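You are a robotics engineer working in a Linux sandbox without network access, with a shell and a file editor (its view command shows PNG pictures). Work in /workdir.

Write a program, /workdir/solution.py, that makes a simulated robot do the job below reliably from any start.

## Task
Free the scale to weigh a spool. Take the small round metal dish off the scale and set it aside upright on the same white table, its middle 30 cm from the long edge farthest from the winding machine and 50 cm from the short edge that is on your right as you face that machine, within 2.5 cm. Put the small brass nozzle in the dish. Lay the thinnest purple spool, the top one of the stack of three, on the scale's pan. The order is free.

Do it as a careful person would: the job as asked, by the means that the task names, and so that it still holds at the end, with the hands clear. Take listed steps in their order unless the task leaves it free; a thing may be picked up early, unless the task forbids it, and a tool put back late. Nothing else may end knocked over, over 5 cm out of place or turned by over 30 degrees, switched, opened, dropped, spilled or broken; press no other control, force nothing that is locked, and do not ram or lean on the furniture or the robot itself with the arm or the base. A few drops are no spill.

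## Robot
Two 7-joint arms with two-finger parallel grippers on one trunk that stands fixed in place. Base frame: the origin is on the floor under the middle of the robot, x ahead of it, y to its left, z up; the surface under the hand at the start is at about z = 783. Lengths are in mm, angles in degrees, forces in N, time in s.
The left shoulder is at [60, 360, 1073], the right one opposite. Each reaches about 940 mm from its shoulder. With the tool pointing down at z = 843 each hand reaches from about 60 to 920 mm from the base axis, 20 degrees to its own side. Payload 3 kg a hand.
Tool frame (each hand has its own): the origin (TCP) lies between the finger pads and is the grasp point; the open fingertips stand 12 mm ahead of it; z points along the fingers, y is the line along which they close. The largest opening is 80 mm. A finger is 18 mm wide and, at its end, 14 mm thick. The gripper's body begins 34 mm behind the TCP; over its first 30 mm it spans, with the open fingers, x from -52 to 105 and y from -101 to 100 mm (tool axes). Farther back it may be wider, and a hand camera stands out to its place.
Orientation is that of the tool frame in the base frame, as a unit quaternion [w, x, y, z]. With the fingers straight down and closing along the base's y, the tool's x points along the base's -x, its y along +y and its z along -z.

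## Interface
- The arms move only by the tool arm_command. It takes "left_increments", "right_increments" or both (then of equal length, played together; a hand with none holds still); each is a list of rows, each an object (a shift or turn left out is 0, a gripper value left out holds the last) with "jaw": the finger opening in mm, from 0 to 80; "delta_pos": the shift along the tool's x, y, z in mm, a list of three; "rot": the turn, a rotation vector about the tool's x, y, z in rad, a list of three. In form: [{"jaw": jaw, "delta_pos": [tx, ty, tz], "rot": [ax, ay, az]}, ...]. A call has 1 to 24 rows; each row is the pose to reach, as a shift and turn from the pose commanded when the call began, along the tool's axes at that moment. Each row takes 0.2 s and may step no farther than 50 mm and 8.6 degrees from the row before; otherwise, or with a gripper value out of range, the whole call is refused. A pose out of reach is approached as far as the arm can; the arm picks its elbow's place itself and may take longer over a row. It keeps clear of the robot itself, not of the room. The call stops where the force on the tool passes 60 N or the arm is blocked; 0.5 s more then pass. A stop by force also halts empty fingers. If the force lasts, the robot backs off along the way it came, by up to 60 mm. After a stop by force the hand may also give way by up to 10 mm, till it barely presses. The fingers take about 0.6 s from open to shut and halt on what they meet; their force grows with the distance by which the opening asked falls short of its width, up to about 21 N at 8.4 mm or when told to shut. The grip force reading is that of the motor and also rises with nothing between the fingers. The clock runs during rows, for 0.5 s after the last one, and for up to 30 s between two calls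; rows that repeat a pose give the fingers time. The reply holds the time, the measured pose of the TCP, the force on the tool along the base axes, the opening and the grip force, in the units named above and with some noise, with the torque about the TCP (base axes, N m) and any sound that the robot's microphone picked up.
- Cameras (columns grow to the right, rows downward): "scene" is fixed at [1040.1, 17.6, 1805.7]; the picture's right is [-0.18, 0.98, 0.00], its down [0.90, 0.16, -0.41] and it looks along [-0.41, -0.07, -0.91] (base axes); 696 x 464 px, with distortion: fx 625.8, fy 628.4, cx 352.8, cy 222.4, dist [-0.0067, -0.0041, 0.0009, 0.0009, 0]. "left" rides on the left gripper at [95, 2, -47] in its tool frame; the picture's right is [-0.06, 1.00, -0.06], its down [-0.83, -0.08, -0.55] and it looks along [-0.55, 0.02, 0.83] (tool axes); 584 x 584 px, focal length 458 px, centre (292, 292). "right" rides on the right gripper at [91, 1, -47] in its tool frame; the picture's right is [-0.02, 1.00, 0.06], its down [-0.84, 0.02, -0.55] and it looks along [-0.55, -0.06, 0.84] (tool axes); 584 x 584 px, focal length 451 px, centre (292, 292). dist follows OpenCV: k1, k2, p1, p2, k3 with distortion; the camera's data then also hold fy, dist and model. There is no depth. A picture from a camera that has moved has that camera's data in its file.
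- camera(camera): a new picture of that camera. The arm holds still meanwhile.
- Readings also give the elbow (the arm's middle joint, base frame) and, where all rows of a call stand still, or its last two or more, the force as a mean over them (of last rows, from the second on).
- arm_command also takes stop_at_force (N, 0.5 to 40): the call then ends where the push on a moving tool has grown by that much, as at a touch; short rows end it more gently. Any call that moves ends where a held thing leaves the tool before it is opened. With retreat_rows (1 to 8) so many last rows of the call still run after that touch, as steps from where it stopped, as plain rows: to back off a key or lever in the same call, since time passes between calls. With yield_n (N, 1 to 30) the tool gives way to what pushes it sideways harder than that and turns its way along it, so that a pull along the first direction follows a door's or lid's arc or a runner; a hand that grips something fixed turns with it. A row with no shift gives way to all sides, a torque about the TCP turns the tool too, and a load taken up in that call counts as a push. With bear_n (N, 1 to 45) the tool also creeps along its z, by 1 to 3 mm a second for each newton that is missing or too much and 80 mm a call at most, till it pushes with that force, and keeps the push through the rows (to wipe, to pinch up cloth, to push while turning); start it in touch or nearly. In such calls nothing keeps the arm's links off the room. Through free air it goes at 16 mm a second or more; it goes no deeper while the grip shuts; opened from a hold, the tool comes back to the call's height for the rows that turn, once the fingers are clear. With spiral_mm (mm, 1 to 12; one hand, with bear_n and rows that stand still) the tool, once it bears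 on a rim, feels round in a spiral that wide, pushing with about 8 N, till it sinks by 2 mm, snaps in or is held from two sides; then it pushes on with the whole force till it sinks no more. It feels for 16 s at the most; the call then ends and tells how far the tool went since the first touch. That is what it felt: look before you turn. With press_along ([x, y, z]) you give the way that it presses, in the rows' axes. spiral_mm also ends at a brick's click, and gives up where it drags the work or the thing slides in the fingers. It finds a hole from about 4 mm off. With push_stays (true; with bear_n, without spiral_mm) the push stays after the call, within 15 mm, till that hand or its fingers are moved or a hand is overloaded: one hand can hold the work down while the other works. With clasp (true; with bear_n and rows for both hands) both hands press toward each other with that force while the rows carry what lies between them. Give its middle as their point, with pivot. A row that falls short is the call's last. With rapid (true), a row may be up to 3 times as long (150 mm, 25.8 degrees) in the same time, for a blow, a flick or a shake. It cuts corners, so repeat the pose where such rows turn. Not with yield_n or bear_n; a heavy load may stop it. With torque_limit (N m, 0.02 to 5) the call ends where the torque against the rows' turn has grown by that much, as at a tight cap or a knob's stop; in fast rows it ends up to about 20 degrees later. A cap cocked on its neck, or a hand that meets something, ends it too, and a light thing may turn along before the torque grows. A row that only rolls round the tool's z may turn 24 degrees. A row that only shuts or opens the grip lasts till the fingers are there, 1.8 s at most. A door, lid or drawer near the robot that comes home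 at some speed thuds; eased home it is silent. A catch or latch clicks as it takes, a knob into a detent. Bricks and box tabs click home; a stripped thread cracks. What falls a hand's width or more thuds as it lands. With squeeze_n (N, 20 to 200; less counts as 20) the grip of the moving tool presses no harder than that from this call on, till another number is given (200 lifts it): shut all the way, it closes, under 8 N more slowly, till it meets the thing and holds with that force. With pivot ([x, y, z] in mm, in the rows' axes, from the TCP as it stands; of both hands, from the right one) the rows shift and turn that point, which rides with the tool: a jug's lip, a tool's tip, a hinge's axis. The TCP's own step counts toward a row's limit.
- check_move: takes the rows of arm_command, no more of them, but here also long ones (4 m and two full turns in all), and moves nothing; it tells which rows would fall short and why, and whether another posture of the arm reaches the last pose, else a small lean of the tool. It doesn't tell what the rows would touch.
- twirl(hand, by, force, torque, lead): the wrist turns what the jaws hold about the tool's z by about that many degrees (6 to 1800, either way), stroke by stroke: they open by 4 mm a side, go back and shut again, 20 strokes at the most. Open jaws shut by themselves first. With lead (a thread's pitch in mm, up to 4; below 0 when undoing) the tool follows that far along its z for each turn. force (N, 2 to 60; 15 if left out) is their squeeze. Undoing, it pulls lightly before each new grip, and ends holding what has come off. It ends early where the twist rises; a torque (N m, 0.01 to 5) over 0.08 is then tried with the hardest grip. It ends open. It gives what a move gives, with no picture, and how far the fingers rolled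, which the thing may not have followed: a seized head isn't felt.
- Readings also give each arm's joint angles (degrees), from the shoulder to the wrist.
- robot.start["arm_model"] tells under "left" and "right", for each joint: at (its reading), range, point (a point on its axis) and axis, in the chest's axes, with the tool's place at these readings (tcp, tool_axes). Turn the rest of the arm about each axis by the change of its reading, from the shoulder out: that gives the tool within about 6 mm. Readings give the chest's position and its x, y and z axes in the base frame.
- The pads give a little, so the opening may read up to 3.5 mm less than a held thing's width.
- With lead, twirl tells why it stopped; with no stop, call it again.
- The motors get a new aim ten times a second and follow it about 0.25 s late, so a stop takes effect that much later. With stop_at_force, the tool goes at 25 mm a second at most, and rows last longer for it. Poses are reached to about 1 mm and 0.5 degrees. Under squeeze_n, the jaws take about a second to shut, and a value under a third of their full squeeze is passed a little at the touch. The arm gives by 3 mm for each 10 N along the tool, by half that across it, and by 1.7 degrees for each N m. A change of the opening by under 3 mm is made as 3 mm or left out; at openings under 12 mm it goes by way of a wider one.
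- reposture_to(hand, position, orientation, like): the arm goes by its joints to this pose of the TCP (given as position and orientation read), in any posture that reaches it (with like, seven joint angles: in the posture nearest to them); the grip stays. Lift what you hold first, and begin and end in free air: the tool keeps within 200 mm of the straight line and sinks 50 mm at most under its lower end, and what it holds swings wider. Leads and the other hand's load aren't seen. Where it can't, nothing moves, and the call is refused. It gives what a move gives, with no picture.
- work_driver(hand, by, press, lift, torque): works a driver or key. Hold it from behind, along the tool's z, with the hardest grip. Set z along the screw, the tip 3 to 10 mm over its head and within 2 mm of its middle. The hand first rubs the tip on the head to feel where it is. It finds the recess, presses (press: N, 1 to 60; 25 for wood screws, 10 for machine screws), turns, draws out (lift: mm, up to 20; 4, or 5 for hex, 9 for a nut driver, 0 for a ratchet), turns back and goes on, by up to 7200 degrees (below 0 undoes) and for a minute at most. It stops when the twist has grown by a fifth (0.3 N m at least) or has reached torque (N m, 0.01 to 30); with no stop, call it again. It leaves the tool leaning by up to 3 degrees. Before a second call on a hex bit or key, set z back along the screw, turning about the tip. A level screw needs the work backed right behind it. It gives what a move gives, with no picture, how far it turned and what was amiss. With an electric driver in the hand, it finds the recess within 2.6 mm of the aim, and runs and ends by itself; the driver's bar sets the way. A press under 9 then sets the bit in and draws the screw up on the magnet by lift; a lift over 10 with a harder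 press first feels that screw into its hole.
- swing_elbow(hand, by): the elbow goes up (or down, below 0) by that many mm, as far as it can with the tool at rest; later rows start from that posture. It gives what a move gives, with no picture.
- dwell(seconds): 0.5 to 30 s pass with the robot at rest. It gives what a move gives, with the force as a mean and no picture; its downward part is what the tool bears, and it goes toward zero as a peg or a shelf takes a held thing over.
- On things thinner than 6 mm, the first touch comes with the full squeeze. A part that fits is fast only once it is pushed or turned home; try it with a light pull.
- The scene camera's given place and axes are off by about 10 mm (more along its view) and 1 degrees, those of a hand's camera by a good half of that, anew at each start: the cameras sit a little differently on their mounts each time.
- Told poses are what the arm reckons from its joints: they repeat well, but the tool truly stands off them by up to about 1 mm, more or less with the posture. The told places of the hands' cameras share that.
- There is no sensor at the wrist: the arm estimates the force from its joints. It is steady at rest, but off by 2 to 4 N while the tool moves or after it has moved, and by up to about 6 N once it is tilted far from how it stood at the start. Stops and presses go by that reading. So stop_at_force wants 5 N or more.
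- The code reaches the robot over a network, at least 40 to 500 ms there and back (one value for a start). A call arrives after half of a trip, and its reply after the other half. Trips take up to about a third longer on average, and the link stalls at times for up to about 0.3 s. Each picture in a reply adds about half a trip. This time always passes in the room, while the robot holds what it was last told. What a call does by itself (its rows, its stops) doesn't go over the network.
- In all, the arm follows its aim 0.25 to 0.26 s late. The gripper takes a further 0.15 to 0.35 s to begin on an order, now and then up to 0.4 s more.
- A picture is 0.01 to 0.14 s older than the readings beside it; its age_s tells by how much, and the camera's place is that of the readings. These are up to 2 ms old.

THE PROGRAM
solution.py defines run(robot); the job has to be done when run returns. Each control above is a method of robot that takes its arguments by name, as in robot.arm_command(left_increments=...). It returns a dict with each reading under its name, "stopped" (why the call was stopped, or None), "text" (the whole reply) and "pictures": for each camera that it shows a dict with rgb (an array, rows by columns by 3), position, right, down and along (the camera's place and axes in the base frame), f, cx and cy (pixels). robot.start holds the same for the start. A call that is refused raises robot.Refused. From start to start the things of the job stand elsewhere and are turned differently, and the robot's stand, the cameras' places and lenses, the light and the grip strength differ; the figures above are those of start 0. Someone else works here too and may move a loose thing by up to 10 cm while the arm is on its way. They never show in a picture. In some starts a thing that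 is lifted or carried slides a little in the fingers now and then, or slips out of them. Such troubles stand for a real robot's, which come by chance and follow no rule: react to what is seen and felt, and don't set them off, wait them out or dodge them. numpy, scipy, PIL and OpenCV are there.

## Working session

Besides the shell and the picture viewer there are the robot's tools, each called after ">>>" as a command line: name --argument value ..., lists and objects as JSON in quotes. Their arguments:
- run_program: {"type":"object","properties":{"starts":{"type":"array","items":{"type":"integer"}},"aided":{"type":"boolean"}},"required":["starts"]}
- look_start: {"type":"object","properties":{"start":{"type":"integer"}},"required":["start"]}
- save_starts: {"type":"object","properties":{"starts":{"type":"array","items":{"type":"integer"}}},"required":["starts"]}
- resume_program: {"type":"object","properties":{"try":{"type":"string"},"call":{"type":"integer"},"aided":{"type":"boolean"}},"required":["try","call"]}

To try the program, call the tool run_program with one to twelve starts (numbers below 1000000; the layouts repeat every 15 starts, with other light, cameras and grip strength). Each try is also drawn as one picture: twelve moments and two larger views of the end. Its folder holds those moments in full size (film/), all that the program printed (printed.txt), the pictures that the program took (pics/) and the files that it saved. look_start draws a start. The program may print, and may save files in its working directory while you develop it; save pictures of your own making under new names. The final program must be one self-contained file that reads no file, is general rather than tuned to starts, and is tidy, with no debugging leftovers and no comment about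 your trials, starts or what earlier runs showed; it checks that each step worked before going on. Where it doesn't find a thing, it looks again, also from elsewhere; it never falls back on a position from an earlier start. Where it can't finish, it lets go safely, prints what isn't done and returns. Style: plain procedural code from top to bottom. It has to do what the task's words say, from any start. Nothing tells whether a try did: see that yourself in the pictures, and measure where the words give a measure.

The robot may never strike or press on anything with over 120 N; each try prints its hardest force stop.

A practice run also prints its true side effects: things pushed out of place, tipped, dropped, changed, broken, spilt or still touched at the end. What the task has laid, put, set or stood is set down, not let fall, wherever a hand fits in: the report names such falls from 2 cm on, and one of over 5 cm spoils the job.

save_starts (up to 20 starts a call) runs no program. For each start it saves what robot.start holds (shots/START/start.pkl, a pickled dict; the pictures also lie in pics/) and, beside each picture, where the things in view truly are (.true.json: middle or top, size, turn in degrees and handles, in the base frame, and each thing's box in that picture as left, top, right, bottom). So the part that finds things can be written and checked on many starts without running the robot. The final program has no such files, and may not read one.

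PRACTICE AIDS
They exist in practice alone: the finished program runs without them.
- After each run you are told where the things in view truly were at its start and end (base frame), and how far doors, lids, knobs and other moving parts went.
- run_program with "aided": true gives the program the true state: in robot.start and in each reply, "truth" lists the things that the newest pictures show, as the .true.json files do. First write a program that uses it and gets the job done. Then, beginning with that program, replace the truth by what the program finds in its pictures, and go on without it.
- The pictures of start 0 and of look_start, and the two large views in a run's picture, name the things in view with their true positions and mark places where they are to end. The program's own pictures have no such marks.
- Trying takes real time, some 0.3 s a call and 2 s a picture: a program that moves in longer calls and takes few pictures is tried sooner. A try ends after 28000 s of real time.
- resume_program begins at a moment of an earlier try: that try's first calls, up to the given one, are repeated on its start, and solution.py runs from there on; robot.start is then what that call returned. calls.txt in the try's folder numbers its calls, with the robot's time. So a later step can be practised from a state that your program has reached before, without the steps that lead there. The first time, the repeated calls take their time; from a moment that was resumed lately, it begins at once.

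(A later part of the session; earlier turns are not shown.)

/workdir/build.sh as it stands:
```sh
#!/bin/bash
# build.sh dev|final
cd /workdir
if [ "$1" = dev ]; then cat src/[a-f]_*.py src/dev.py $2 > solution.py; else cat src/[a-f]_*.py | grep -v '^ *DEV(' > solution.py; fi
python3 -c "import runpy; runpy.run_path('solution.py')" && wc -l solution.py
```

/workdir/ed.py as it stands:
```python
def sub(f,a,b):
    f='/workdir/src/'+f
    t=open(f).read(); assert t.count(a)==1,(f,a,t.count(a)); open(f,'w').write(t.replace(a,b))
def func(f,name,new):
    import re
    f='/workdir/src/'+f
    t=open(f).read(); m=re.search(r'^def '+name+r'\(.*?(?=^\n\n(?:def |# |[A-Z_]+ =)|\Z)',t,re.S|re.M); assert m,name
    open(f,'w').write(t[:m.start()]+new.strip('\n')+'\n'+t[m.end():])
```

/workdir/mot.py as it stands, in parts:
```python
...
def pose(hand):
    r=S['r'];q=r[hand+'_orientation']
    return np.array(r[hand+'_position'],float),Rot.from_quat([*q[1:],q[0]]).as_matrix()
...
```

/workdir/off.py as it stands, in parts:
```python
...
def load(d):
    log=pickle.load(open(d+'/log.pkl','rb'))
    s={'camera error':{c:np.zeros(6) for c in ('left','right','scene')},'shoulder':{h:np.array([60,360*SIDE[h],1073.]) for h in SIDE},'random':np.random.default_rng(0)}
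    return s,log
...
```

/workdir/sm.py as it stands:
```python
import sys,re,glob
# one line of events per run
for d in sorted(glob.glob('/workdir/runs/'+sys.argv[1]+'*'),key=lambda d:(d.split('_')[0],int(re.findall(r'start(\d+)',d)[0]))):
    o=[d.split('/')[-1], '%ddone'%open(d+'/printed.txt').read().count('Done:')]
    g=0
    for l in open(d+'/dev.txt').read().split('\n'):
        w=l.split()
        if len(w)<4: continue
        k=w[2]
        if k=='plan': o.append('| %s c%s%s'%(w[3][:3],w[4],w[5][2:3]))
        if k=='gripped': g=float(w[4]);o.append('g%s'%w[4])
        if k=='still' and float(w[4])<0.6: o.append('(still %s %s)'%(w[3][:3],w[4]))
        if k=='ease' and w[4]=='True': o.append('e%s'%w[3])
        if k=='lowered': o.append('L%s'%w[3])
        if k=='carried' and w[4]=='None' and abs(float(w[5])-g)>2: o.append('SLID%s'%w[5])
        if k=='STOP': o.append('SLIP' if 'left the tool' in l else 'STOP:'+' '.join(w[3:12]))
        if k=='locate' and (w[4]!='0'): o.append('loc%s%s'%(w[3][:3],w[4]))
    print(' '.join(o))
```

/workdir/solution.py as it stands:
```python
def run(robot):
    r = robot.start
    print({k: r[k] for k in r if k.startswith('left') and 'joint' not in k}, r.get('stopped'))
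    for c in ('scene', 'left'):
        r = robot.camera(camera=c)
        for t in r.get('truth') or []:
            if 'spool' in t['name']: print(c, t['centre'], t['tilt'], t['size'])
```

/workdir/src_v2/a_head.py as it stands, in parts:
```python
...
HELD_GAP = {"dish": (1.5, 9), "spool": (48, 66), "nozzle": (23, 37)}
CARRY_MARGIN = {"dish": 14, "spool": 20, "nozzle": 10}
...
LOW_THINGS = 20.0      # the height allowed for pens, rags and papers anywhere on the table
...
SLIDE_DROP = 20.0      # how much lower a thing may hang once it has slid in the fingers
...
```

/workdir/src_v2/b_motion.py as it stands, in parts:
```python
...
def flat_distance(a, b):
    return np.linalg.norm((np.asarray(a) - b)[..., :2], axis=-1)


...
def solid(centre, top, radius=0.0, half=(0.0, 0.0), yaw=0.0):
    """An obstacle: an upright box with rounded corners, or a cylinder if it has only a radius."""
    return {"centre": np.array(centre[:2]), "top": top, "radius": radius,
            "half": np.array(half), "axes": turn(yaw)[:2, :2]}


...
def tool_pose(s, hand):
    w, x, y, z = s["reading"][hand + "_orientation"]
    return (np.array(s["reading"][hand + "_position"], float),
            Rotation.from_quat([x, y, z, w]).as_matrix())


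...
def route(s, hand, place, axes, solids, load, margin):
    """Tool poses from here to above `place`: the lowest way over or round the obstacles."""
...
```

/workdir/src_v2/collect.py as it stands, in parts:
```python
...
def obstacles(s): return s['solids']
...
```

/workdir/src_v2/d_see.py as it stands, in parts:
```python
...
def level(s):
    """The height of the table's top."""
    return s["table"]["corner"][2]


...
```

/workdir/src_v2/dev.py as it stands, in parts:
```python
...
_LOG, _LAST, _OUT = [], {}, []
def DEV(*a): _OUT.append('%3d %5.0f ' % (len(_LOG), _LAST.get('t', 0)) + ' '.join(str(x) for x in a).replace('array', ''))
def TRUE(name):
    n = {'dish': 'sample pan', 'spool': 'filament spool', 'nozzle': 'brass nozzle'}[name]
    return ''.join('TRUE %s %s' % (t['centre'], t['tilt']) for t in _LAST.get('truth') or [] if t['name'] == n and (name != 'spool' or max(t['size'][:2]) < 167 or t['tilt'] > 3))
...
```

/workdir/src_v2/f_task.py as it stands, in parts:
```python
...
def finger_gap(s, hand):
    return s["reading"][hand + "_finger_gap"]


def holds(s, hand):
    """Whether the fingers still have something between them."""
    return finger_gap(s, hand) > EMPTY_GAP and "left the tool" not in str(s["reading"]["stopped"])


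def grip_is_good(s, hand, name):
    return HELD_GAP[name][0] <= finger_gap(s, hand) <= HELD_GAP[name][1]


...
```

>>> resume_program --try "018_start1014" --call 57 --aided true

```text
start 1014: the program ran to its end; ended at 111 s after 2 calls; force stops 0; side effects: magenta was pushed out of place; magenta is still touched; picture: runs/021_start1014/film.png
truly, at the start (base frame, mm): sample pan middle [839.0, 43.0, 879.0], turned 13.0 degrees; weighing table top top [646.0, -71.0, 773.0], turned -93.0 degrees; brass nozzle middle [769.0, -388.0, 790.0], turned -120.0 degrees; filament spool middle [589.0, -8.0, 909.0], turned 127.0 degrees; counting scale pan top [868.0, 57.0, 861.0], turned -13.0 degrees; filament spool middle [588.0, -4.0, 864.0], turned -129.0 degrees; filament spool middle [587.0, 2.0, 806.0], turned -98.0 degrees; work order middle [565.0, 340.0, 774.0], its own corners [[455.0, 405.0, 774.0], [466.0, 258.0, 774.0], [676.0, 274.0, 774.0], [664.0, 422.0, 775.0]], 100% lying open; counting scale middle [860.0, 21.0, 817.0], turned -13.0 degrees
truly, at the end (base frame, mm): sample pan middle [632.0, -218.0, 791.0], turned 12.0 degrees; weighing table top top [646.0, -71.0, 773.0], turned -93.0 degrees; brass nozzle middle [769.0, -388.0, 790.0], turned -120.0 degrees; filament spool middle [860.0, 56.0, 881.0], turned 133.0 degrees; counting scale pan top [868.0, 56.0, 861.0], turned -13.0 degrees; counting scale middle [860.0, 21.0, 817.0], turned -13.0 degrees; filament spool middle [647.0, 52.0, 864.0], turned -157.0 degrees; counting scale tare key middle [904.0, -105.0, 826.0], slid to -0.0 (shut 0.0, open 2.0); filament spool middle [587.0, 2.0, 806.0], turned -98.0 degrees; filament spool middle [571.0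, -563.0, 806.0], turned -93.0 degrees; shift slip middle [863.0, 452.0, 774.0], its own corners [[775.0, 475.0, 774.0], [812.0, 377.0, 774.0], [950.0, 429.0, 774.0], [913.0, 527.0, 774.0]], 100% lying open; work order middle [565.0, 340.0, 774.0], its own corners [[455.0, 405.0, 774.0], [466.0, 258.0, 774.0], [676.0, 274.0, 774.0], [664.0, 422.0, 775.0]], 100% lying open; marker pen middle [758.0, -279.0, 782.0], turned -57.0 degrees
truly, parts that move: counting scale tare key slides from 0 (shut) to 2 (open) mm: -0 at the start, -0 to -0 on the way, -0 at the end
{'left_position': [839.6, 103.3, 897.7], 'left_orientation': [-0.026, 0.961, 0.256, 0.1], 'left_ft_force': [-0.9, -1.7, 4.3], 'left_ft_torque': [0.07, 0.2, 0.02], 'left_finger_gap': 59.2, 'left_grip_force': 23.5, 'left_elbow': [366.2, 270.0, 1145.1]} None
scene [860.0, 56.0, 881.0] 0 [164.0, 165.0, 40.0]
scene [647.0, 52.0, 864.0] 0 [168.0, 169.0, 50.0]
scene [587.0, 2.0, 806.0] 0 [198.0, 199.0, 66.0]
scene [571.0, -563.0, 806.0] 0 [198.0, 199.0, 66.0]
left [860.0, 56.0, 881.0] 0 [164.0, 165.0, 40.0]
left [647.0, 52.0, 864.0] 0 [168.0, 169.0, 50.0]
left [587.0, 2.0, 806.0] 0 [198.0, 199.0, 66.0]
left [571.0, -563.0, 806.0] 0 [198.0, 199.0, 66.0]
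```

```bash
cd /workdir && ls runs | sed 's/_start/ /' | awk '{a[$1]=a[$1]" "$2} END{for(k in a) print k, a[k]}' | sort; for d in runs/*/; do if [ -f $d/dev.txt ]; then python3 - "$d" <<'E'
import sys,re
d=sys.argv[1]
L=open(d+'dev.txt').read().split('\n')
out=[];on=False
for l in L:
    if 'gripped spool' in l: on=True; out.append('| g'+l.split()[4]); continue
    if on and 'carried' in l: out.append('c:'+' '.join(l.split()[4:])[:70])
    if on and 'STOP' in l: out.append('STOP '+l[15:120])
    if on and 'lowered' in l: out.append('L'+l.split()[3]); on=False
    if on and 'locate' in l: on=False
s=' '.join(out)
g=re.findall(r'g([\d.]+)',s); Ls=re.findall(r'L(-?[\d.]+)',s)
if len(g)!=1 or not Ls or abs(float(Ls[0]))>4: print(d,s)
E
fi; done
```

```text
002  0
003  0
004  1
005  2
006  13
007  4
008  0 1 10 11 12 2 3 5 6 7 8 9
009  0 4
010  0 1 4
011  10 11 12 13 14 2 3 5 6 7 8 9
012  11 15 16 17 18 19 20 21 3 5
013  0 10 2 5 7
014  0 1 10 13 4 5
015  1 13 14 5 6
016  1
017  22 23 24 25 26 27 28 29
018  1005 1006 1007 1008 1009 1010 1011 1012 1013 1014 1015 1016
019  1014
020  1014
021  1014
runs/009_start0/ 
runs/009_start4/ 
runs/011_start11/ | g57.5 c:None 57.7 36.7 [783.3 52.4 912.9] [13.1, 58.4, 19.1, 53.1, -16.8, 70.9 L19.9
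runs/011_start3/ | g56.2 c:None 55.0 36.4 [804.4 115.6 921. ] [17.3, 55.2, 1.5, 55.3, -1.1, 69.5, L20.8
runs/013_start0/ | g56.7 STOP TESTDROP spool 0.34 | g54.6 c:None 54.6 [639.8 181.8 952.1] c:None 54.6 [752.8 204.7 924.6] c:None 54.6 [827.5 219.1 911.7] L0.7
runs/013_start10/ | g57.7 STOP TESTDROP spool 0.46 | g57.1 c:None 57.1 [720.3 118.4 937. ] c:None 57.1 [787.9 134.2 931. ] c:None 57.1 [861.3 150.8 913.3] L-3.3
runs/013_start2/ | g58.0 STOP TESTDROP spool 0.52 | g58.0 c:None 58.0 [689.3 5. 948.2] c:None 58.0 [750.8 12.1 936. ] c:None 58.0 [824.4 20.4 918.2] L1.2
runs/013_start5/ | g57.2 STOP TESTDROP spool 0.49 | g57.7 c:None 57.7 [670.5 191.7 938.5] c:None 57.7 [729.9 208.6 931.5] c:None 55.1 [803.4 228.8 919.5] L23.8
runs/013_start7/ | g56.3 STOP TESTDROP spool 0.35 | g57.4 c:None 56.3 [613.1 142. 943. ] c:None 56.3 [715.8 159.8 918.2] c:None 56.3 [790.3 174.8 900.6] L4.0
runs/014_start5/ | g55.1 c:None 55.1 [561.9 158.1 943. ] STOP carry stopped in row 8 (left hand): the held thing left the tool; the commanded pose is now the  [] [676. c:stopped in row 8 (left hand): the held thing left the tool; 0.0 [676.2 | g56.2 c:None 56.7 [637.4 192.4 940.9] c:None 56.4 [729.1 214.8 932.2] c:None 55.9 [802.9 231.8 915.5] L23.1
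runs/017_start27/ | g56.2 c:None 56.2 [529.3 106.5 929.9] c:None 54.7 [737.6 156.5 905.6] c:None 54.5 [812.2 175.3 901.4] L20.3
```

```bash
cd /workdir && grep -n "MARGIN" runs/011_start11/solution.py runs/013_start5/solution.py | head; grep -n -A12 "gripped spool" runs/011_start11/dev.txt | cut -c1-260 | head -20;  grep -n -A8 "gripped spool" runs/014_start5/dev.txt | cut -c1-260 | head -30; cat x_drop.py; cat ed.py
```

```text
runs/011_start11/solution.py:66:CARRY_MARGIN = {"dish": 14, "spool": 20, "nozzle": 12}
runs/011_start11/solution.py:1045:    places, turns = route(s, hand, place, axes, solids, load, CARRY_MARGIN[name])
runs/013_start5/solution.py:65:CARRY_MARGIN = {"dish": 14, "spool": 20, "nozzle": 10}
runs/013_start5/solution.py:1079:        places, turns = route(s, hand, place, axes, solids, load + sunk, CARRY_MARGIN[name])
runs/013_start5/solution.py:1223:        places, turns = route(s, hand, place, axes, solids, load, CARRY_MARGIN[name])
18: 23   110 gripped spool 57.5 37.2
19- 23   116 carried spool None 57.7 36.7 [783.3  52.4 912.9] [13.1, 58.4, 19.1, 53.1, -16.8, 70.9, -76.1]
20- 23   119 lowered 19.9 True [2.5, -0.7, -0.6] 57.7
21- 25   129 fits spool [836.4  36.9 911.4] 0.87 [836.2  37.1 911.9] 0.88 1
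22- 25   129 locate spool 0 (([836.4,  36.9, 910.9]), 0.87, 0, 1.007) TRUE [834.0, 38.0, 892.0] 0
23- 27   139 locate nozzle 0 (([ 788.2, -576.8,  790.7]), 0.76, 0, 0.975) TRUE [788.0, -576.0, 801.0] 0
24- 27   139 plan nozzle 0.68 ('right', ([ 788.7, -576.3,  798.4]), ([-135.2,    5. ,    0. ]), ([ 604.1, -234. ,  801.4]), ([-135.2,    5. ,    0. ]))
25- 28   146 still nozzle 1.11 [0.6 2.  0. ] TRUE [788.0, -576.0, 801.0] 0
26- 28   152 gripped nozzle 30.7 36.8
27- 28   160 carried nozzle None 30.7 36.9 [ 603.9 -233.3  845.9] [46.4, 28.1, -32.6, 121.5, 18.9, 40.7, -43.1]
28- 29   160 still dish 0.79 [ 604.7 -233.3  819.2] TRUE [605.0, -233.0, 802.0] 0
29- 29   166 lowered 0.8 True [0.1, -0.1, 1.3] 30.7
30- 31   176 locate nozzle 0 (([ 604.3, -235. ,  790.7]), 0.81, 0, 0.981) TRUE [605.0, -234.0, 805.0] 0
37: 28   155 gripped spool 55.1 23.4
38- 28   156 carried spool None 55.1 [561.9 158.1 943. ]
39- 28   159 STOP carry stopped in row 8 (left hand): the held thing left the tool; the commanded pose is now the  [] [676.2, 192.2, 943.1]
40- 28   159 carried spool stopped in row 8 (left hand): the held thing left the tool;  0.0 [676.2 192.2 943.1]
41- 30   167 scale [-1.   0.2  0. ] 0.62
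42- 30   167 fits spool [655.7 141.2 935.7] 0.71 [656.3 141.5 933.3] 0.86 14
43- 30   167 locate spool 0 (([656.3, 141.5, 933.3]), 0.86, 14, 1.002) TRUE [651.0, 140.0, 916.0] 16
44- 30   167 plan spool 0.02 ('left', ([638. , 192.4, 913.7]), ([195.3,  13.5,   2.2]), ([803.1, 231.9, 892.4]), ([195.,  -0.,   0.]))
45- 30   180 ease 0.6 False 
--
48: 31   186 gripped spool 56.2 23.7
49- 31   188 carried spool None 56.7 [637.4 192.4 940.9]
50- 31   190 carried spool None 56.4 [729.1 214.8 932.2]
51- 31   192 carried spool None 55.9 [802.9 231.8 915.5]
52- 31   193 ease 15.1 True 
53- 31   195 ease 15.1 True 
54- 31   195 lowered 23.1 [1.7, 1.4, -6.2] 55.9
55- 33   209 scale [-0.4 -2.1  0. ] 0.71
56- 33   209 fits spool [819.6 179.8 911.8] 0.87 [819.4 179.8 912.4] 0.88 1

# practice only: let go of a thing part of the way, once, to try the recovery
_carry, _DONE = carry, set()
def carry(s, hand, name, load, place, axes):
    if name in _WHAT and name not in _DONE:
        _DONE.add(name)
        u = (s['robot'].start['pictures']['scene']['position'][0] * 7.31) % 1
        share = _WHAT[name][0] + u * (_WHAT[name][1] - _WHAT[name][0])
        solids = obstacles(s, name) + [solid((0, 0), level(s) + LOW_THINGS, 5000)]
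        places, turns = route(s, hand, place, axes, solids, load, CARRY_MARGIN[name])
        n = max(int(share * 41), 1)
        follow(s, hand, places[:1], turns[:1], 6); follow(s, hand, places[:n], turns[:n], 16)
        if name == 'nozzle':
            h, a = tool_pose(s, hand); t = tool_angles(hand, a)
            follow(s, hand, [h], [tool_axes(t[0], t[1] + 50)], 16)
        DEV('STOP', 'TESTDROP', name, round(share, 2))
        set_jaw(s, hand, OPENING[name])
        s['reading']['stopped'] = 'left the tool'
        return False
    return _carry(s, hand, name, load, place, axes)
def sub(f,a,b):
    f='/workdir/src/'+f
    t=open(f).read(); assert t.count(a)==1,(f,a,t.count(a)); open(f,'w').write(t.replace(a,b))
def func(f,name,new):
    import re
    f='/workdir/src/'+f
    t=open(f).read(); m=re.search(r'^def '+name+r'\(.*?(?=^\n\n(?:def |# |[A-Z_]+ =)|\Z)',t,re.S|re.M); assert m,name
    open(f,'w').write(t[:m.start()]+new.strip('\n')+'\n'+t[m.end():])
```

```bash
cd /workdir && cat > x_high.py <<'E'

# practice only: carry the spool higher, and log how it truly hangs after each leg
CARRY_MARGIN["spool"] = 50
_follow = follow
def follow(s, hand, *a, **k):
    r = _follow(s, hand, *a, **k)
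    f = sys._getframe(1)
    if f.f_code.co_name == 'carry' and f.f_locals['name'] == 'spool':
        _LAST['truth'] = s['robot'].camera(camera=hand).get('truth')
        DEV('hang', s['reading'][hand + '_position'], s['reading'][hand + '_ft_force'], s['reading'][hand + '_ft_torque'], s['reading'][hand + '_finger_gap'], TRUE('spool'))
    return r
E
./build.sh dev x_high.py
```

```text
1290 solution.py
```

>>> run_program --starts '[1014,27,3,11,5]' --aided true

```text
start 1014: the program ran to its end; ended at 187 s after 103 calls; force stops 0; side effects: none; picture: runs/022_start1014/film.png
truly, at the start (base frame, mm): sample pan middle [839.0, 43.0, 879.0], turned 13.0 degrees; weighing table top top [646.0, -71.0, 773.0], turned -93.0 degrees; brass nozzle middle [769.0, -388.0, 790.0], turned -120.0 degrees; filament spool middle [589.0, -8.0, 909.0], turned 127.0 degrees; counting scale pan top [868.0, 57.0, 861.0], turned -13.0 degrees; filament spool middle [588.0, -4.0, 864.0], turned -129.0 degrees; filament spool middle [587.0, 2.0, 806.0], turned -98.0 degrees; work order middle [565.0, 340.0, 774.0], its own corners [[455.0, 405.0, 774.0], [466.0, 258.0, 774.0], [676.0, 274.0, 774.0], [664.0, 422.0, 775.0]], 100% lying open; counting scale middle [860.0, 21.0, 817.0], turned -13.0 degrees
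truly, at the end (base frame, mm): sample pan middle [633.0, -217.0, 791.0], turned 12.0 degrees; weighing table top top [646.0, -71.0, 773.0], turned -93.0 degrees; brass nozzle middle [632.0, -216.0, 794.0], turned -121.0 degrees; filament spool middle [870.0, 58.0, 881.0], turned 129.0 degrees; counting scale pan top [868.0, 57.0, 861.0], turned -13.0 degrees; filament spool middle [571.0, -563.0, 806.0], turned -93.0 degrees; work order middle [565.0, 340.0, 774.0], its own corners [[455.0, 405.0, 774.0], [466.0, 258.0, 774.0], [676.0, 274.0, 774.0], [664.0, 422.0, 775.0]], 100% lying open
truly, parts that move: counting scale tare key slides from 0 (shut) to 2 (open) mm: -0 at the start, -0 to -0 on the way, -0 at the end; line fifteen winder spindle turns from 0 (shut) to 360 (open) degrees: 0 at the start, 0 to 0 on the way, 0 at the end
Done: the dish set aside at its spot on the table
Done: the top spool laid on the scale's pan
Done: the nozzle put in the dish

start 27: the program ran to its end; ended at 188 s after 103 calls; force stops 0; side effects: none; picture: runs/022_start27/film.png
truly, at the start (base frame, mm): sample pan middle [928.0, 160.0, 877.0], turned 169.0 degrees; weighing table top top [663.0, 11.0, 772.0], turned -90.0 degrees; brass nozzle middle [833.0, -259.0, 789.0], turned 106.0 degrees; filament spool middle [582.0, 92.0, 908.0], turned -54.0 degrees; counting scale pan top [867.0, 162.0, 860.0], turned -7.0 degrees; filament spool middle [582.0, 95.0, 863.0], turned -167.0 degrees; cleaning rag middle [521.0, -197.0, 772.0], its own corners [[432.0, -98.0, 772.0], [464.0, -313.0, 772.0], [604.0, -295.0, 772.0], [571.0, -80.0, 772.0]], 100% lying open; filament spool middle [576.0, 88.0, 805.0], turned -86.0 degrees; marker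 pen middle [795.0, -135.0, 781.0], turned 6.0 degrees; work order middle [555.0, 416.0, 772.0], its own corners [[441.0, 474.0, 772.0], [462.0, 327.0, 772.0], [670.0, 358.0, 772.0], [649.0, 504.0, 773.0]], 100% lying open; filament spool middle [621.0, -485.0, 805.0], turned -90.0 degrees
truly, at the end (base frame, mm): sample pan middle [657.0, -132.0, 789.0], turned 180.0 degrees; weighing table top top [663.0, 11.0, 772.0], turned -90.0 degrees; brass nozzle middle [657.0, -134.0, 792.0], turned 104.0 degrees; filament spool middle [869.0, 158.0, 880.0], turned -55.0 degrees; counting scale pan top [867.0, 162.0, 860.0], turned -7.0 degrees; filament spool middle [621.0, -485.0, 805.0], turned -90.0 degrees; work order middle [555.0, 416.0, 772.0], its own corners [[441.0, 474.0, 772.0], [462.0, 327.0, 772.0], [670.0, 358.0, 772.0], [649.0, 504.0, 773.0]], 100% lying open
truly, parts that move: counting scale tare key slides from 0 (shut) to 2 (open) mm: -0 at the start, -0 to -0 on the way, -0 at the end; line fifteen winder spindle turns from 0 (shut) to 360 (open) degrees: 0 at the start, 0 to 0 on the way, 0 at the end
Done: the dish set aside at its spot on the table
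Done: the top spool laid on the scale's pan
Done: the nozzle put in the dish

start 3: the program ran to its end; ended at 229 s after 126 calls; force stops 0; side effects: none; picture: runs/022_start3/film.png
truly, at the start (base frame, mm): sample pan middle [854.0, 65.0, 894.0], turned -86.0 degrees; weighing table top top [648.0, -32.0, 788.0], turned -91.0 degrees; brass nozzle middle [730.0, -325.0, 805.0], turned -43.0 degrees; filament spool middle [580.0, 61.0, 924.0], turned 148.0 degrees; counting scale pan top [859.0, 102.0, 876.0], turned -14.0 degrees; filament spool middle [579.0, 65.0, 879.0], turned -141.0 degrees; filament spool middle [578.0, 53.0, 821.0], turned -90.0 degrees; cleaning rag middle [501.0, -236.0, 789.0], its own corners [[414.0, -135.0, 789.0], [441.0, -350.0, 789.0], [580.0, -336.0, 789.0], [554.0, -121.0, 789.0]], 100% lying open
truly, at the end (base frame, mm): sample pan middle [640.0, -178.0, 806.0], turned -70.0 degrees; weighing table top top [648.0, -32.0, 788.0], turned -91.0 degrees; brass nozzle middle [637.0, -178.0, 809.0], turned -43.0 degrees; filament spool middle [858.0, 104.0, 896.0], turned 148.0 degrees; counting scale pan top [859.0, 102.0, 876.0], turned -14.0 degrees; filament spool middle [592.0, -527.0, 821.0], turned -91.0 degrees; work order middle [551.0, 375.0, 789.0], its own corners [[438.0, 437.0, 788.0], [456.0, 290.0, 788.0], [664.0, 314.0, 789.0], [647.0, 461.0, 790.0]], 100% lying open
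truly, parts that move: counting scale tare key slides from 0 (shut) to 2 (open) mm: -0 at the start, -0 to -0 on the way, -0 at the end; line fifteen winder clamp lever turns from 0 (shut) to 70 (open) degrees: 0 at the start, 0 to 0 on the way, 0 at the end
Done: the dish set aside at its spot on the table
Done: the top spool laid on the scale's pan
Done: the nozzle put in the dish

start 11: the program ran to its end; ended at 288 s after 156 calls; force stops 0; side effects: none; picture: runs/022_start11/film.png
truly, at the start (base frame, mm): sample pan middle [843.0, -16.0, 890.0], turned 17.0 degrees; weighing table top top [624.0, -88.0, 784.0], turned -95.0 degrees; brass nozzle middle [788.0, -576.0, 801.0], turned 46.0 degrees; filament spool middle [550.0, -12.0, 920.0], turned -174.0 degrees; counting scale pan top [836.0, 38.0, 872.0], turned -18.0 degrees; filament spool middle [553.0, -11.0, 875.0], turned -27.0 degrees; filament spool middle [547.0, -13.0, 817.0], turned -110.0 degrees; counting scale middle [825.0, 4.0, 828.0], turned -18.0 degrees; cleaning rag middle [463.0, -281.0, 785.0], its own corners [[384.0, -174.0, 785.0], [394.0, -391.0, 785.0], [535.0, -387.0, 785.0], [524.0, -170.0, 785.0]], 100% lying open; work order middle [558.0, 325.0, 785.0], its own corners [[450.0, 394.0, 785.0], [456.0, 246.0, 785.0], [666.0, 255.0, 785.0], [659.0, 403.0, 786.0]], 100% lying open; filament spool middle [533.0, -578.0, 817.0], turned -95.0 degrees
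truly, at the end (base frame, mm): sample pan middle [606.0, -233.0, 802.0], turned 29.0 degrees; weighing table top top [624.0, -88.0, 784.0], turned -95.0 degrees; brass nozzle middle [605.0, -232.0, 805.0], turned 53.0 degrees; filament spool middle [836.0, 37.0, 892.0], turned -173.0 degrees; counting scale pan top [836.0, 38.0, 872.0], turned -18.0 degrees; filament spool middle [533.0, -578.0, 817.0], turned -95.0 degrees; work order middle [558.0, 325.0, 785.0], its own corners [[450.0, 394.0, 785.0], [456.0, 246.0, 785.0], [666.0, 255.0, 785.0], [659.0, 403.0, 786.0]], 100% lying open; cleaning rag middle [463.0, -281.0, 785.0], its own corners [[384.0, -174.0, 785.0], [394.0, -391.0, 785.0], [535.0, -387.0, 785.0], [524.0, -170.0, 785.0]], 100% lying open
truly, parts that move: counting scale tare key slides from 0 (shut) to 2 (open) mm: -0 at the start, -0 to -0 on the way, -0 at the end
Done: the dish set aside at its spot on the table
Done: the top spool laid on the scale's pan
Done: the nozzle put in the dish

start 5: the program ran to its end; ended at 193 s after 105 calls; force stops 0; side effects: none; picture: runs/022_start5/film.png
truly, at the start (base frame, mm): sample pan middle [799.0, 237.0, 892.0], turned 24.0 degrees; weighing table top top [635.0, 31.0, 786.0], turned -85.0 degrees; brass nozzle middle [814.0, -410.0, 803.0], turned -54.0 degrees; filament spool middle [561.0, 103.0, 922.0], turned 151.0 degrees; counting scale pan top [818.0, 177.0, 874.0], turned -7.0 degrees; filament spool middle [554.0, 102.0, 877.0], turned 132.0 degrees; marker pen middle [781.0, -144.0, 795.0], turned -71.0 degrees; cleaning rag middle [512.0, -189.0, 787.0], its own corners [[414.0, -98.0, 787.0], [465.0, -309.0, 787.0], [602.0, -279.0,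 787.0], [551.0, -68.0, 787.0]], 100% lying open; filament spool middle [543.0, 97.0, 819.0], turned -92.0 degrees; filament spool middle [636.0, -467.0, 819.0], turned -85.0 degrees; counting scale tare key middle [869.0, 20.0, 839.0], slid to -0.0 (shut 0.0, open 2.0)
truly, at the end (base frame, mm): sample pan middle [642.0, -116.0, 804.0], turned 23.0 degrees; weighing table top top [635.0, 31.0, 786.0], turned -85.0 degrees; brass nozzle middle [642.0, -113.0, 807.0], turned -38.0 degrees; filament spool middle [818.0, 177.0, 894.0], turned 150.0 degrees; counting scale pan top [818.0, 177.0, 874.0], turned -7.0 degrees; work order middle [492.0, 425.0, 786.0], its own corners [[373.0, 472.0, 786.0], [407.0, 328.0, 786.0], [612.0, 377.0, 786.0], [578.0, 521.0, 787.0]], 100% lying open; filament spool middle [636.0, -467.0, 819.0], turned -85.0 degrees
truly, parts that move: counting scale tare key slides from 0 (shut) to 2 (open) mm: -0 at the start, -0 to -0 on the way, -0 at the end; line fifteen winder length dial turns from 0 (shut) to 100 (open) degrees: 100 at the start, 100 to 100 on the way, 100 at the end; line fifteen winder clamp lever turns from 0 (shut) to 70 (open) degrees: 0 at the start, 0 to 0 on the way, 0 at the end
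Done: the dish set aside at its spot on the table
Done: the top spool laid on the scale's pan
Done: the nozzle put in the dish
```

```bash
cd /workdir && python3 sm.py 022; for d in runs/022*; do echo == $d; grep -E "gripped spool|hang|STOP|plan spool" $d/dev.txt | cut -c1-230; done
```

```text
022_start3 3done | dis c0.11l g3.8 e5.7 L0.7 | spo c0.14l g56.2 SLIP locspo1 | spo c0.32l g57.5 e8.0 e8.0 L16.0 | noz c1.13r g30.8 e6.0 L0.9
022_start5 3done | dis c0.0l g3.1 e4.8 L-0.2 | spo c0.0l g57.2 e7.3 L2.3 | noz c1.4r g31.2 e6.1 L1.0
022_start11 3done | dis c0.66r g4.4 e5.6 L0.4 | spo c0.69l g54.6 SLIP | spo c0.27l g56.2 SLIP | spo c0.48l g57.2 e6.0 L0.9 | noz c0.64r g30.7 SLIP | noz c0.95r (still noz 0.0) locnoz1 | noz c1.05r g30.9 e6.6 L1.5
022_start27 3done | dis c1.54l g4.1 e6.0 L0.9 | spo c0.0l g56.2 e4.3 L-0.8 | noz c0.74r g30.4 e6.8 L1.8
022_start1014 3done | dis c0.73l g4.8 L-1.4 | spo c0.88l g56.3 e7.1 L2.0 | noz c0.93r g30.7 e5.3 L0.3
== runs/022_start1014
 22    87 plan spool 0.88 ('left', ([562.8,  38.2, 911.3]), ([30., 12., -0.]), ([840.5, 102.3, 881.6]), ([30., 12., -0.]))
 23    99 gripped spool 56.3 23.9
 23   102 hang [563.1, 38.3, 961.6] [-0.4, 0.9, -5.8] [0.26, 0.27, -0.04] 56.0 TRUE [591.0, -6.0, 959.0] 0
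 23   105 hang [764.0, 84.3, 955.9] [-0.9, 0.2, -5.7] [0.21, 0.15, -0.07] 56.0 TRUE [792.0, 40.0, 953.0] 0
 23   107 hang [840.0, 102.4, 933.9] [-0.6, 0.0, -5.5] [0.21, 0.22, -0.03] 56.0 TRUE [869.0, 59.0, 930.0] 0
== runs/022_start11
 22    89 plan spool 0.69 ('left', ([504. ,  14.7, 922.7]), ([60., -0.,  0.]), ([790.3,  64.1, 894.5]), ([60., -0.,  0.]))
 23   105 gripped spool 54.6 36.8
 23   108 STOP follow stopped in row 9 (left hand): the held thing left the tool; the commanded pose is now the  [] [503.7, 14.0, 973.7]
 23   108 hang [503.7, 14.0, 973.7] [1.6, -0.8, -0.1] [0.19, 0.12, 0.05] 22.1 TRUE [543.0, -7.0, 920.0] 0
 25   118 plan spool 0.27 ('left', ([490.1,  -8.4, 923.1]), ([90., -6.,  0.]), ([782.2,  37.1, 894.5]), ([90., -6.,  0.]))
 26   132 gripped spool 56.2 36.8
 26   135 STOP follow stopped in row 9 (left hand): the held thing left the tool; the commanded pose is now the  [] [490.2, -9.1, 974.0]
 26   135 hang [490.2, -9.1, 974.0] [2.1, -1.0, -0.5] [0.18, 0.21, 0.0] 22.4 TRUE [537.0, -8.0, 920.0] 0
 28   146 plan spool 0.48 ('left', ([511. ,  38.3, 922.5]), ([30.,  6.,  0.]), ([809.4,  84.8, 894.5]), ([30.,  6.,  0.]))
 29   157 gripped spool 57.2 36.9
 29   160 hang [510.2, 38.6, 973.4] [2.5, -0.4, -7.1] [0.6, 0.44, 0.03] 56.9 TRUE [537.0, -8.0, 971.0] 0
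 29   164 hang [735.1, 73.0, 962.2] [0.6, -0.6, -5.3] [0.28, 0.04, 0.08] 56.9 TRUE [761.0, 27.0, 959.0] 0
 29   166 hang [809.6, 85.3, 945.6] [1.8, 0.1, -6.5] [0.4, 0.31, 0.08] 56.9 TRUE [836.0, 38.0, 943.0] 0
 34   210 STOP follow stopped in row 14 (right hand): the held thing left the tool; the commanded pose is now th [] [690.1, -393.8, 830.1]
== runs/022_start27
 22    89 plan spool 0.0 ('left', ([529.3, 106.8, 909.9]), ([75., -0.,  0.]), ([815.5, 175. , 882.8]), ([75., -0.,  0.]))
 23   101 gripped spool 56.2 46.7
 23   103 hang [530.2, 107.0, 959.7] [0.4, -2.1, -7.2] [0.3, 0.3, 0.16] 56.2 TRUE [583.0, 91.0, 957.0] 0
 23   107 hang [737.2, 156.1, 949.9] [0.5, -3.5, -7.4] [0.3, 0.31, 0.03] 56.2 TRUE [790.0, 140.0, 948.0] 0
 23   109 hang [815.5, 174.3, 933.7] [-0.2, -0.3, -6.4] [0.21, 0.32, 0.02] 56.2 TRUE [869.0, 158.0, 931.0] 0
== runs/022_start3
 22    90 plan spool 0.14 ('left', ([529. ,  76.2, 925.3]), ([75., -0.,  0.]), ([806.8, 115.1, 899.8]), ([75., -0.,  0.]))
 23   103 gripped spool 56.2 36.9
 23   105 hang [529.2, 75.8, 974.6] [-0.6, -1.9, -7.9] [0.44, 0.31, -0.04] 56.2 TRUE [580.0, 61.0, 973.0] 0
 23   106 STOP follow stopped in row 5 (left hand): the held thing left the tool; the commanded pose is now the  [] [593.5, 84.5, 974.8]
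 23   106 hang [593.5, 84.5, 974.8] [-0.9, -2.3, 0.0] [0.14, -0.14, -0.01] 0.0 TRUE [607.0, 60.0, 924.0] 0
 27   122 plan spool 0.32 ('left', ([580. , 107.4, 925. ]), ([210.,  -6.,   0.]), ([831.5, 150. , 899.8]), ([210.,  -6.,   0.]))
 28   138 gripped spool 57.5 36.4
 28   141 hang [580.4, 107.7, 974.1] [-0.2, -2.2, -7.9] [0.58, 0.07, -0.1] 57.0 TRUE [607.0, 62.0, 955.0] 0
 28   144 hang [756.0, 137.3, 969.4] [-1.8, -0.2, -6.6] [0.26, -0.02, 0.04] 57.0 TRUE [783.0, 91.0, 951.0] 1
 28   146 hang [831.3, 149.2, 950.5] [-1.2, -0.5, -6.7] [0.2, -0.01, -0.07] 57.0 TRUE [857.0, 103.0, 931.0] 0
== runs/022_start5
 22    96 plan spool 0.0 ('left', ([547. , 155.7, 923.9]), ([15., -0.,  0.]), ([804. , 230.4, 892.9]), ([15., -0.,  0.]))
 23   108 gripped spool 57.2 23.4
 23   110 hang [546.8, 155.5, 974.1] [0.8, 0.0, -6.6] [0.34, 0.22, -0.22] 57.2 TRUE [560.0, 103.0, 972.0] 0
 23   114 hang [727.1, 208.1, 973.6] [1.6, 0.0, -6.7] [0.24, 0.47, -0.12] 57.2 TRUE [740.0, 155.0, 972.0] 0
 23   116 hang [803.9, 229.5, 942.3] [1.3, 0.1, -6.3] [0.24, 0.02, 0.06] 57.2 TRUE [817.0, 177.0, 941.0] 0
```

```bash
cd /workdir && python3 - <<'E'
import glob,re,collections
res=collections.defaultdict(list)
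for d in sorted(glob.glob('runs/01[2-7]*/dev.txt')+glob.glob('runs/022*/dev.txt')):
    g=None
    for l in open(d):
        m=re.search(r'gripped (\w+) ([\d.]+)',l)
        if m: name,g=m[1],float(m[2]); res[name].append([d[5:-8],g]); continue
        m=re.search(r'carried (\w+) None ([\d.]+)',l)
        if m and g is not None: res[name][-1].append(round(float(m[2])-g,1))
for n,v in res.items():
    print(n,len(v))
    for r in v:
        if max([abs(x) for x in r[2:]]+[0])>0.45: print('  ',r)
E
sed -n '/^def finger_gap/,/^def move_thing/p' src/f_task.py; sed -n '/^# How each thing is handled/,$p' src/a_head.py
```

```text
dish 50
spool 48
   ['012_start17', 57.8, 0.0, -0.8, -0.8]
   ['012_start18', 56.3, 0.0, 0.0, -1.5]
   ['013_start5', 57.7, 0.0, 0.0, -2.6]
   ['013_start7', 57.4, -1.1, -1.1, -1.1]
   ['014_start10', 57.4, 0.0, -0.9, -0.9]
   ['014_start5', 56.2, 0.5, 0.2, -0.3]
   ['015_start14', 56.6, -0.8, -0.8, -0.8]
   ['015_start5', 55.1, -0.5, -0.5, -0.5]
   ['017_start27', 56.2, 0.0, -1.5, -1.7]
   ['022_start3', 57.5, -0.5, -0.5, -0.5]
nozzle 56
   ['012_start11', 30.7, -0.5]
   ['015_start5', 30.7, 0.8]
def finger_gap(s, hand):
    return s["reading"][hand + "_finger_gap"]


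def holds(s, hand):
    """Whether the fingers still have something between them."""
    return finger_gap(s, hand) > EMPTY_GAP and "left the tool" not in str(s["reading"]["stopped"])


def grip_is_good(s, hand, name):
    return HELD_GAP[name][0] <= finger_gap(s, hand) <= HELD_GAP[name][1]


def withdraw(s, hand, opening):
    """Open the fingers that far and draw them back along their length."""
    set_jaw(s, hand, opening)
    s["holding"] = False
    here, now = tool_pose(s, hand)
    follow(s, hand, [here - 55 * now[:, 2]], [now], 7)


def grasp(s, hand, name, place, axes):
    """Close in on a thing, seeing on the way that it is still there, and grip it."""
    along = axes[:, 2]
    if not travel(s, hand, place - 70 * along, axes, OPENING[name]):
        return False
    if not (ease(s, hand, place - APPROACH * along, axes, 4) and still_there(s, hand, name)
            and ease(s, hand, place, axes, 4)):
        follow(s, hand, [place - 70 * along], [axes], 12)
        return False
    set_jaw(s, hand, 0)
    DEV("gripped", name, s["reading"][hand + "_finger_gap"], s["reading"][hand + "_grip_force"])
    s["holding"] = grip_is_good(s, hand, name)
    if not s["holding"]:
        withdraw(s, hand, OPENING[name])
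    return s["holding"]


def underside(s, name):
    """Points round the lowest part of a thing, from its centre."""
    radius, height = SIZES[name]
    if name == "nozzle":
        return circle(radius + 10, level(s) - s[name]["centre"][2], 8)[:, :3]
    rings = np.vstack([circle(radius, -height, 16), circle(radius / 2, -height, 16)])
    return rings[:, :3] @ s[name]["axes"].T


def carry(s, hand, name, load, place, axes):
    """Carry the held thing low to above a pose. Returns whether it got there.

    The grip is read after the lift and shortly before the end: a thing that has slid hangs lower.
    """
    solids = obstacles(s, name) + [solid((0, 0), level(s) + LOW_THINGS, 5000)]
    for short, step in ((np.inf, 6), (75, 16), (0, 16)):
        sunk = [0, 0, 0 if grip_is_good(s, hand, name) else SLIDE_DROP, 0]
        places, turns = route(s, hand, place, axes, solids, load + sunk, CARRY_MARGIN[name])
        count = max(np.sum(flat_distance(places, place) >= short), 1)
        stopped = follow(s, hand, places[:count], turns[:count], step)
        DEV("carried", name, stopped and stopped[:60], s["reading"][hand + "_finger_gap"], tool_pose(s, hand)[0])
        if stopped or not holds(s, hand):
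            return False
    return True


def lower(s, hand, place):
    """Let the held thing down toward a place till it bears on something."""
    here, axes = tool_pose(s, hand)
    if here[2] < place[2] + 12 or ease(s, hand, place + 8 * UP, axes, 3.5):
        ease(s, hand, place - 5 * UP, axes, 1.5, near=10)
    DEV("lowered", round(tool_pose(s, hand)[0][2] - place[2], 1), s["reading"][hand + "_ft_force"], s["reading"][hand + "_finger_gap"])


def move_thing(s, name, tries, aside=False):
# How each thing is handled: the fingers' opening before the grip, their gap in a good grip, and
# how high the thing passes over others.
OPENING = {"dish": 22, "spool": 80, "nozzle": 46}
HELD_GAP = {"dish": (1.5, 9), "spool": (48, 66), "nozzle": (23, 37)}
CARRY_MARGIN = {"dish": 14, "spool": 20, "nozzle": 10}
APPROACH = 44.0        # the last picture before a grip is taken this far short of it
LOW_THINGS = 20.0      # the height allowed for pens, rags and papers anywhere on the table
TIP_CLEARANCE = 2.0    # the fingertips' least height over the table
SLIDE_DROP = 20.0      # how much lower a thing may hang once it has slid in the fingers
EMPTY_GAP = 1.5        # fingers closer than this hold nothing
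PAD_GIVE = 3.7         # opening by this much frees a thing, and still fits inside the dish
TOUCH_FORCE = 8.0
MOST_TRIES, MOST_ROUNDS = 6, 4
```

```bash
cd /workdir && python3 - <<'E'
from ed import *
sub('a_head.py','''# How each thing is handled: the fingers' opening before the grip, their gap in a good grip, and
# how high the thing passes over others.
''','''# How each thing is handled: the fingers' opening before the grip, their gap in a good grip, how
# high the thing passes over others, and how far short of its goal the hand pauses to feel it.
''')
sub('a_head.py','''CARRY_MARGIN = {"dish": 14, "spool": 20, "nozzle": 10}
''','''CARRY_MARGIN = {"dish": 14, "spool": 20, "nozzle": 10}
CARRY_PAUSES = {"dish": (75,), "spool": (250, 215, 180, 145, 110, 75), "nozzle": (75,)}
''')
sub('a_head.py','''EMPTY_GAP = 1.5 ''','''SLIDE_GAP = 1.0        # a change of the fingers' gap by more than this tells of a slide
EMPTY_GAP = 1.5 ''')
sub('a_head.py','''TOUCH_FORCE = 8.0
''','''TOUCH_FORCE, LEAST_SPOOL_WEIGHT = 8.0, 3.5
''')
sub('f_task.py','''def grip_is_good(s, hand, name):
    return HELD_GAP[name][0] <= finger_gap(s, hand) <= HELD_GAP[name][1]
''','''def has_slid(s, hand, name):
    """Whether the grip has changed since it closed, or the lifted spool rests on something."""
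    rests = name == "spool" and -s["reading"][hand + "_ft_force"][2] < LEAST_SPOOL_WEIGHT
    return rests or abs(finger_gap(s, hand) - s["grip"]) > SLIDE_GAP
''')
sub('f_task.py','''    s["holding"] = grip_is_good(s, hand, name)
''','''    s["grip"], s["slid"] = finger_gap(s, hand), False
    s["holding"] = HELD_GAP[name][0] <= s["grip"] <= HELD_GAP[name][1]
''')
func('f_task.py','carry','''
def carry(s, hand, name, load, place, axes):
    """Lift the held thing and carry it low to above a pose. Returns whether it got there.

    A thing that is felt to have slid hangs lower, so the rest of its way is taken higher.
    """
    solids = obstacles(s, name) + [solid((0, 0), level(s) + LOW_THINGS, 5000)]
    length = flat_distance(tool_pose(s, hand)[0], place)
    for short in (np.inf, *[pause for pause in CARRY_PAUSES[name] if pause < length - 10], 0):
        sunk = [0, 0, SLIDE_DROP * s["slid"], 0]
        places, turns = route(s, hand, place, axes, solids, load + sunk, CARRY_MARGIN[name])
        count = max(np.sum(flat_distance(places, place) >= short), 1)
        stopped = follow(s, hand, places[:count], turns[:count], 16 if count > 1 else 6)
        DEV("carried", name, stopped and stopped[:60], s["reading"][hand + "_finger_gap"], tool_pose(s, hand)[0], s["reading"][hand + "_ft_force"], "SLID" * has_slid(s, hand, name))
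        if stopped or not holds(s, hand):
            return False
        s["slid"] = s["slid"] or has_slid(s, hand, name)
    return True
''')
E
grep -n grip_is_good src/*.py; ./build.sh dev; cat > mid.py <<'E'
import glob,pickle,sys,numpy as np
for d in sorted(glob.glob('runs/%s*'%sys.argv[1])):
    L=pickle.load(open(d+'/log.pkl','rb')); c=[]
    for e in L:
        for t in e['truth']:
            if t['name']=='filament spool' and 47<t['size'][2]<56 and max(t['size'][:2])>166: c.append((t['centre'],t.get('turn',t.get('yaw'))))
    print('==',d,'middle spool moved',np.round(np.subtract(c[-1][0],c[0][0])),c[0][1],c[-1][1])
    for l in open(d+'/dev.txt'):
        if 'gripped spool' in l or 'carried spool' in l:
            if len(sys.argv)>2: print('  ',l.rstrip()[:170])
E
```

```text
1286 solution.py
```

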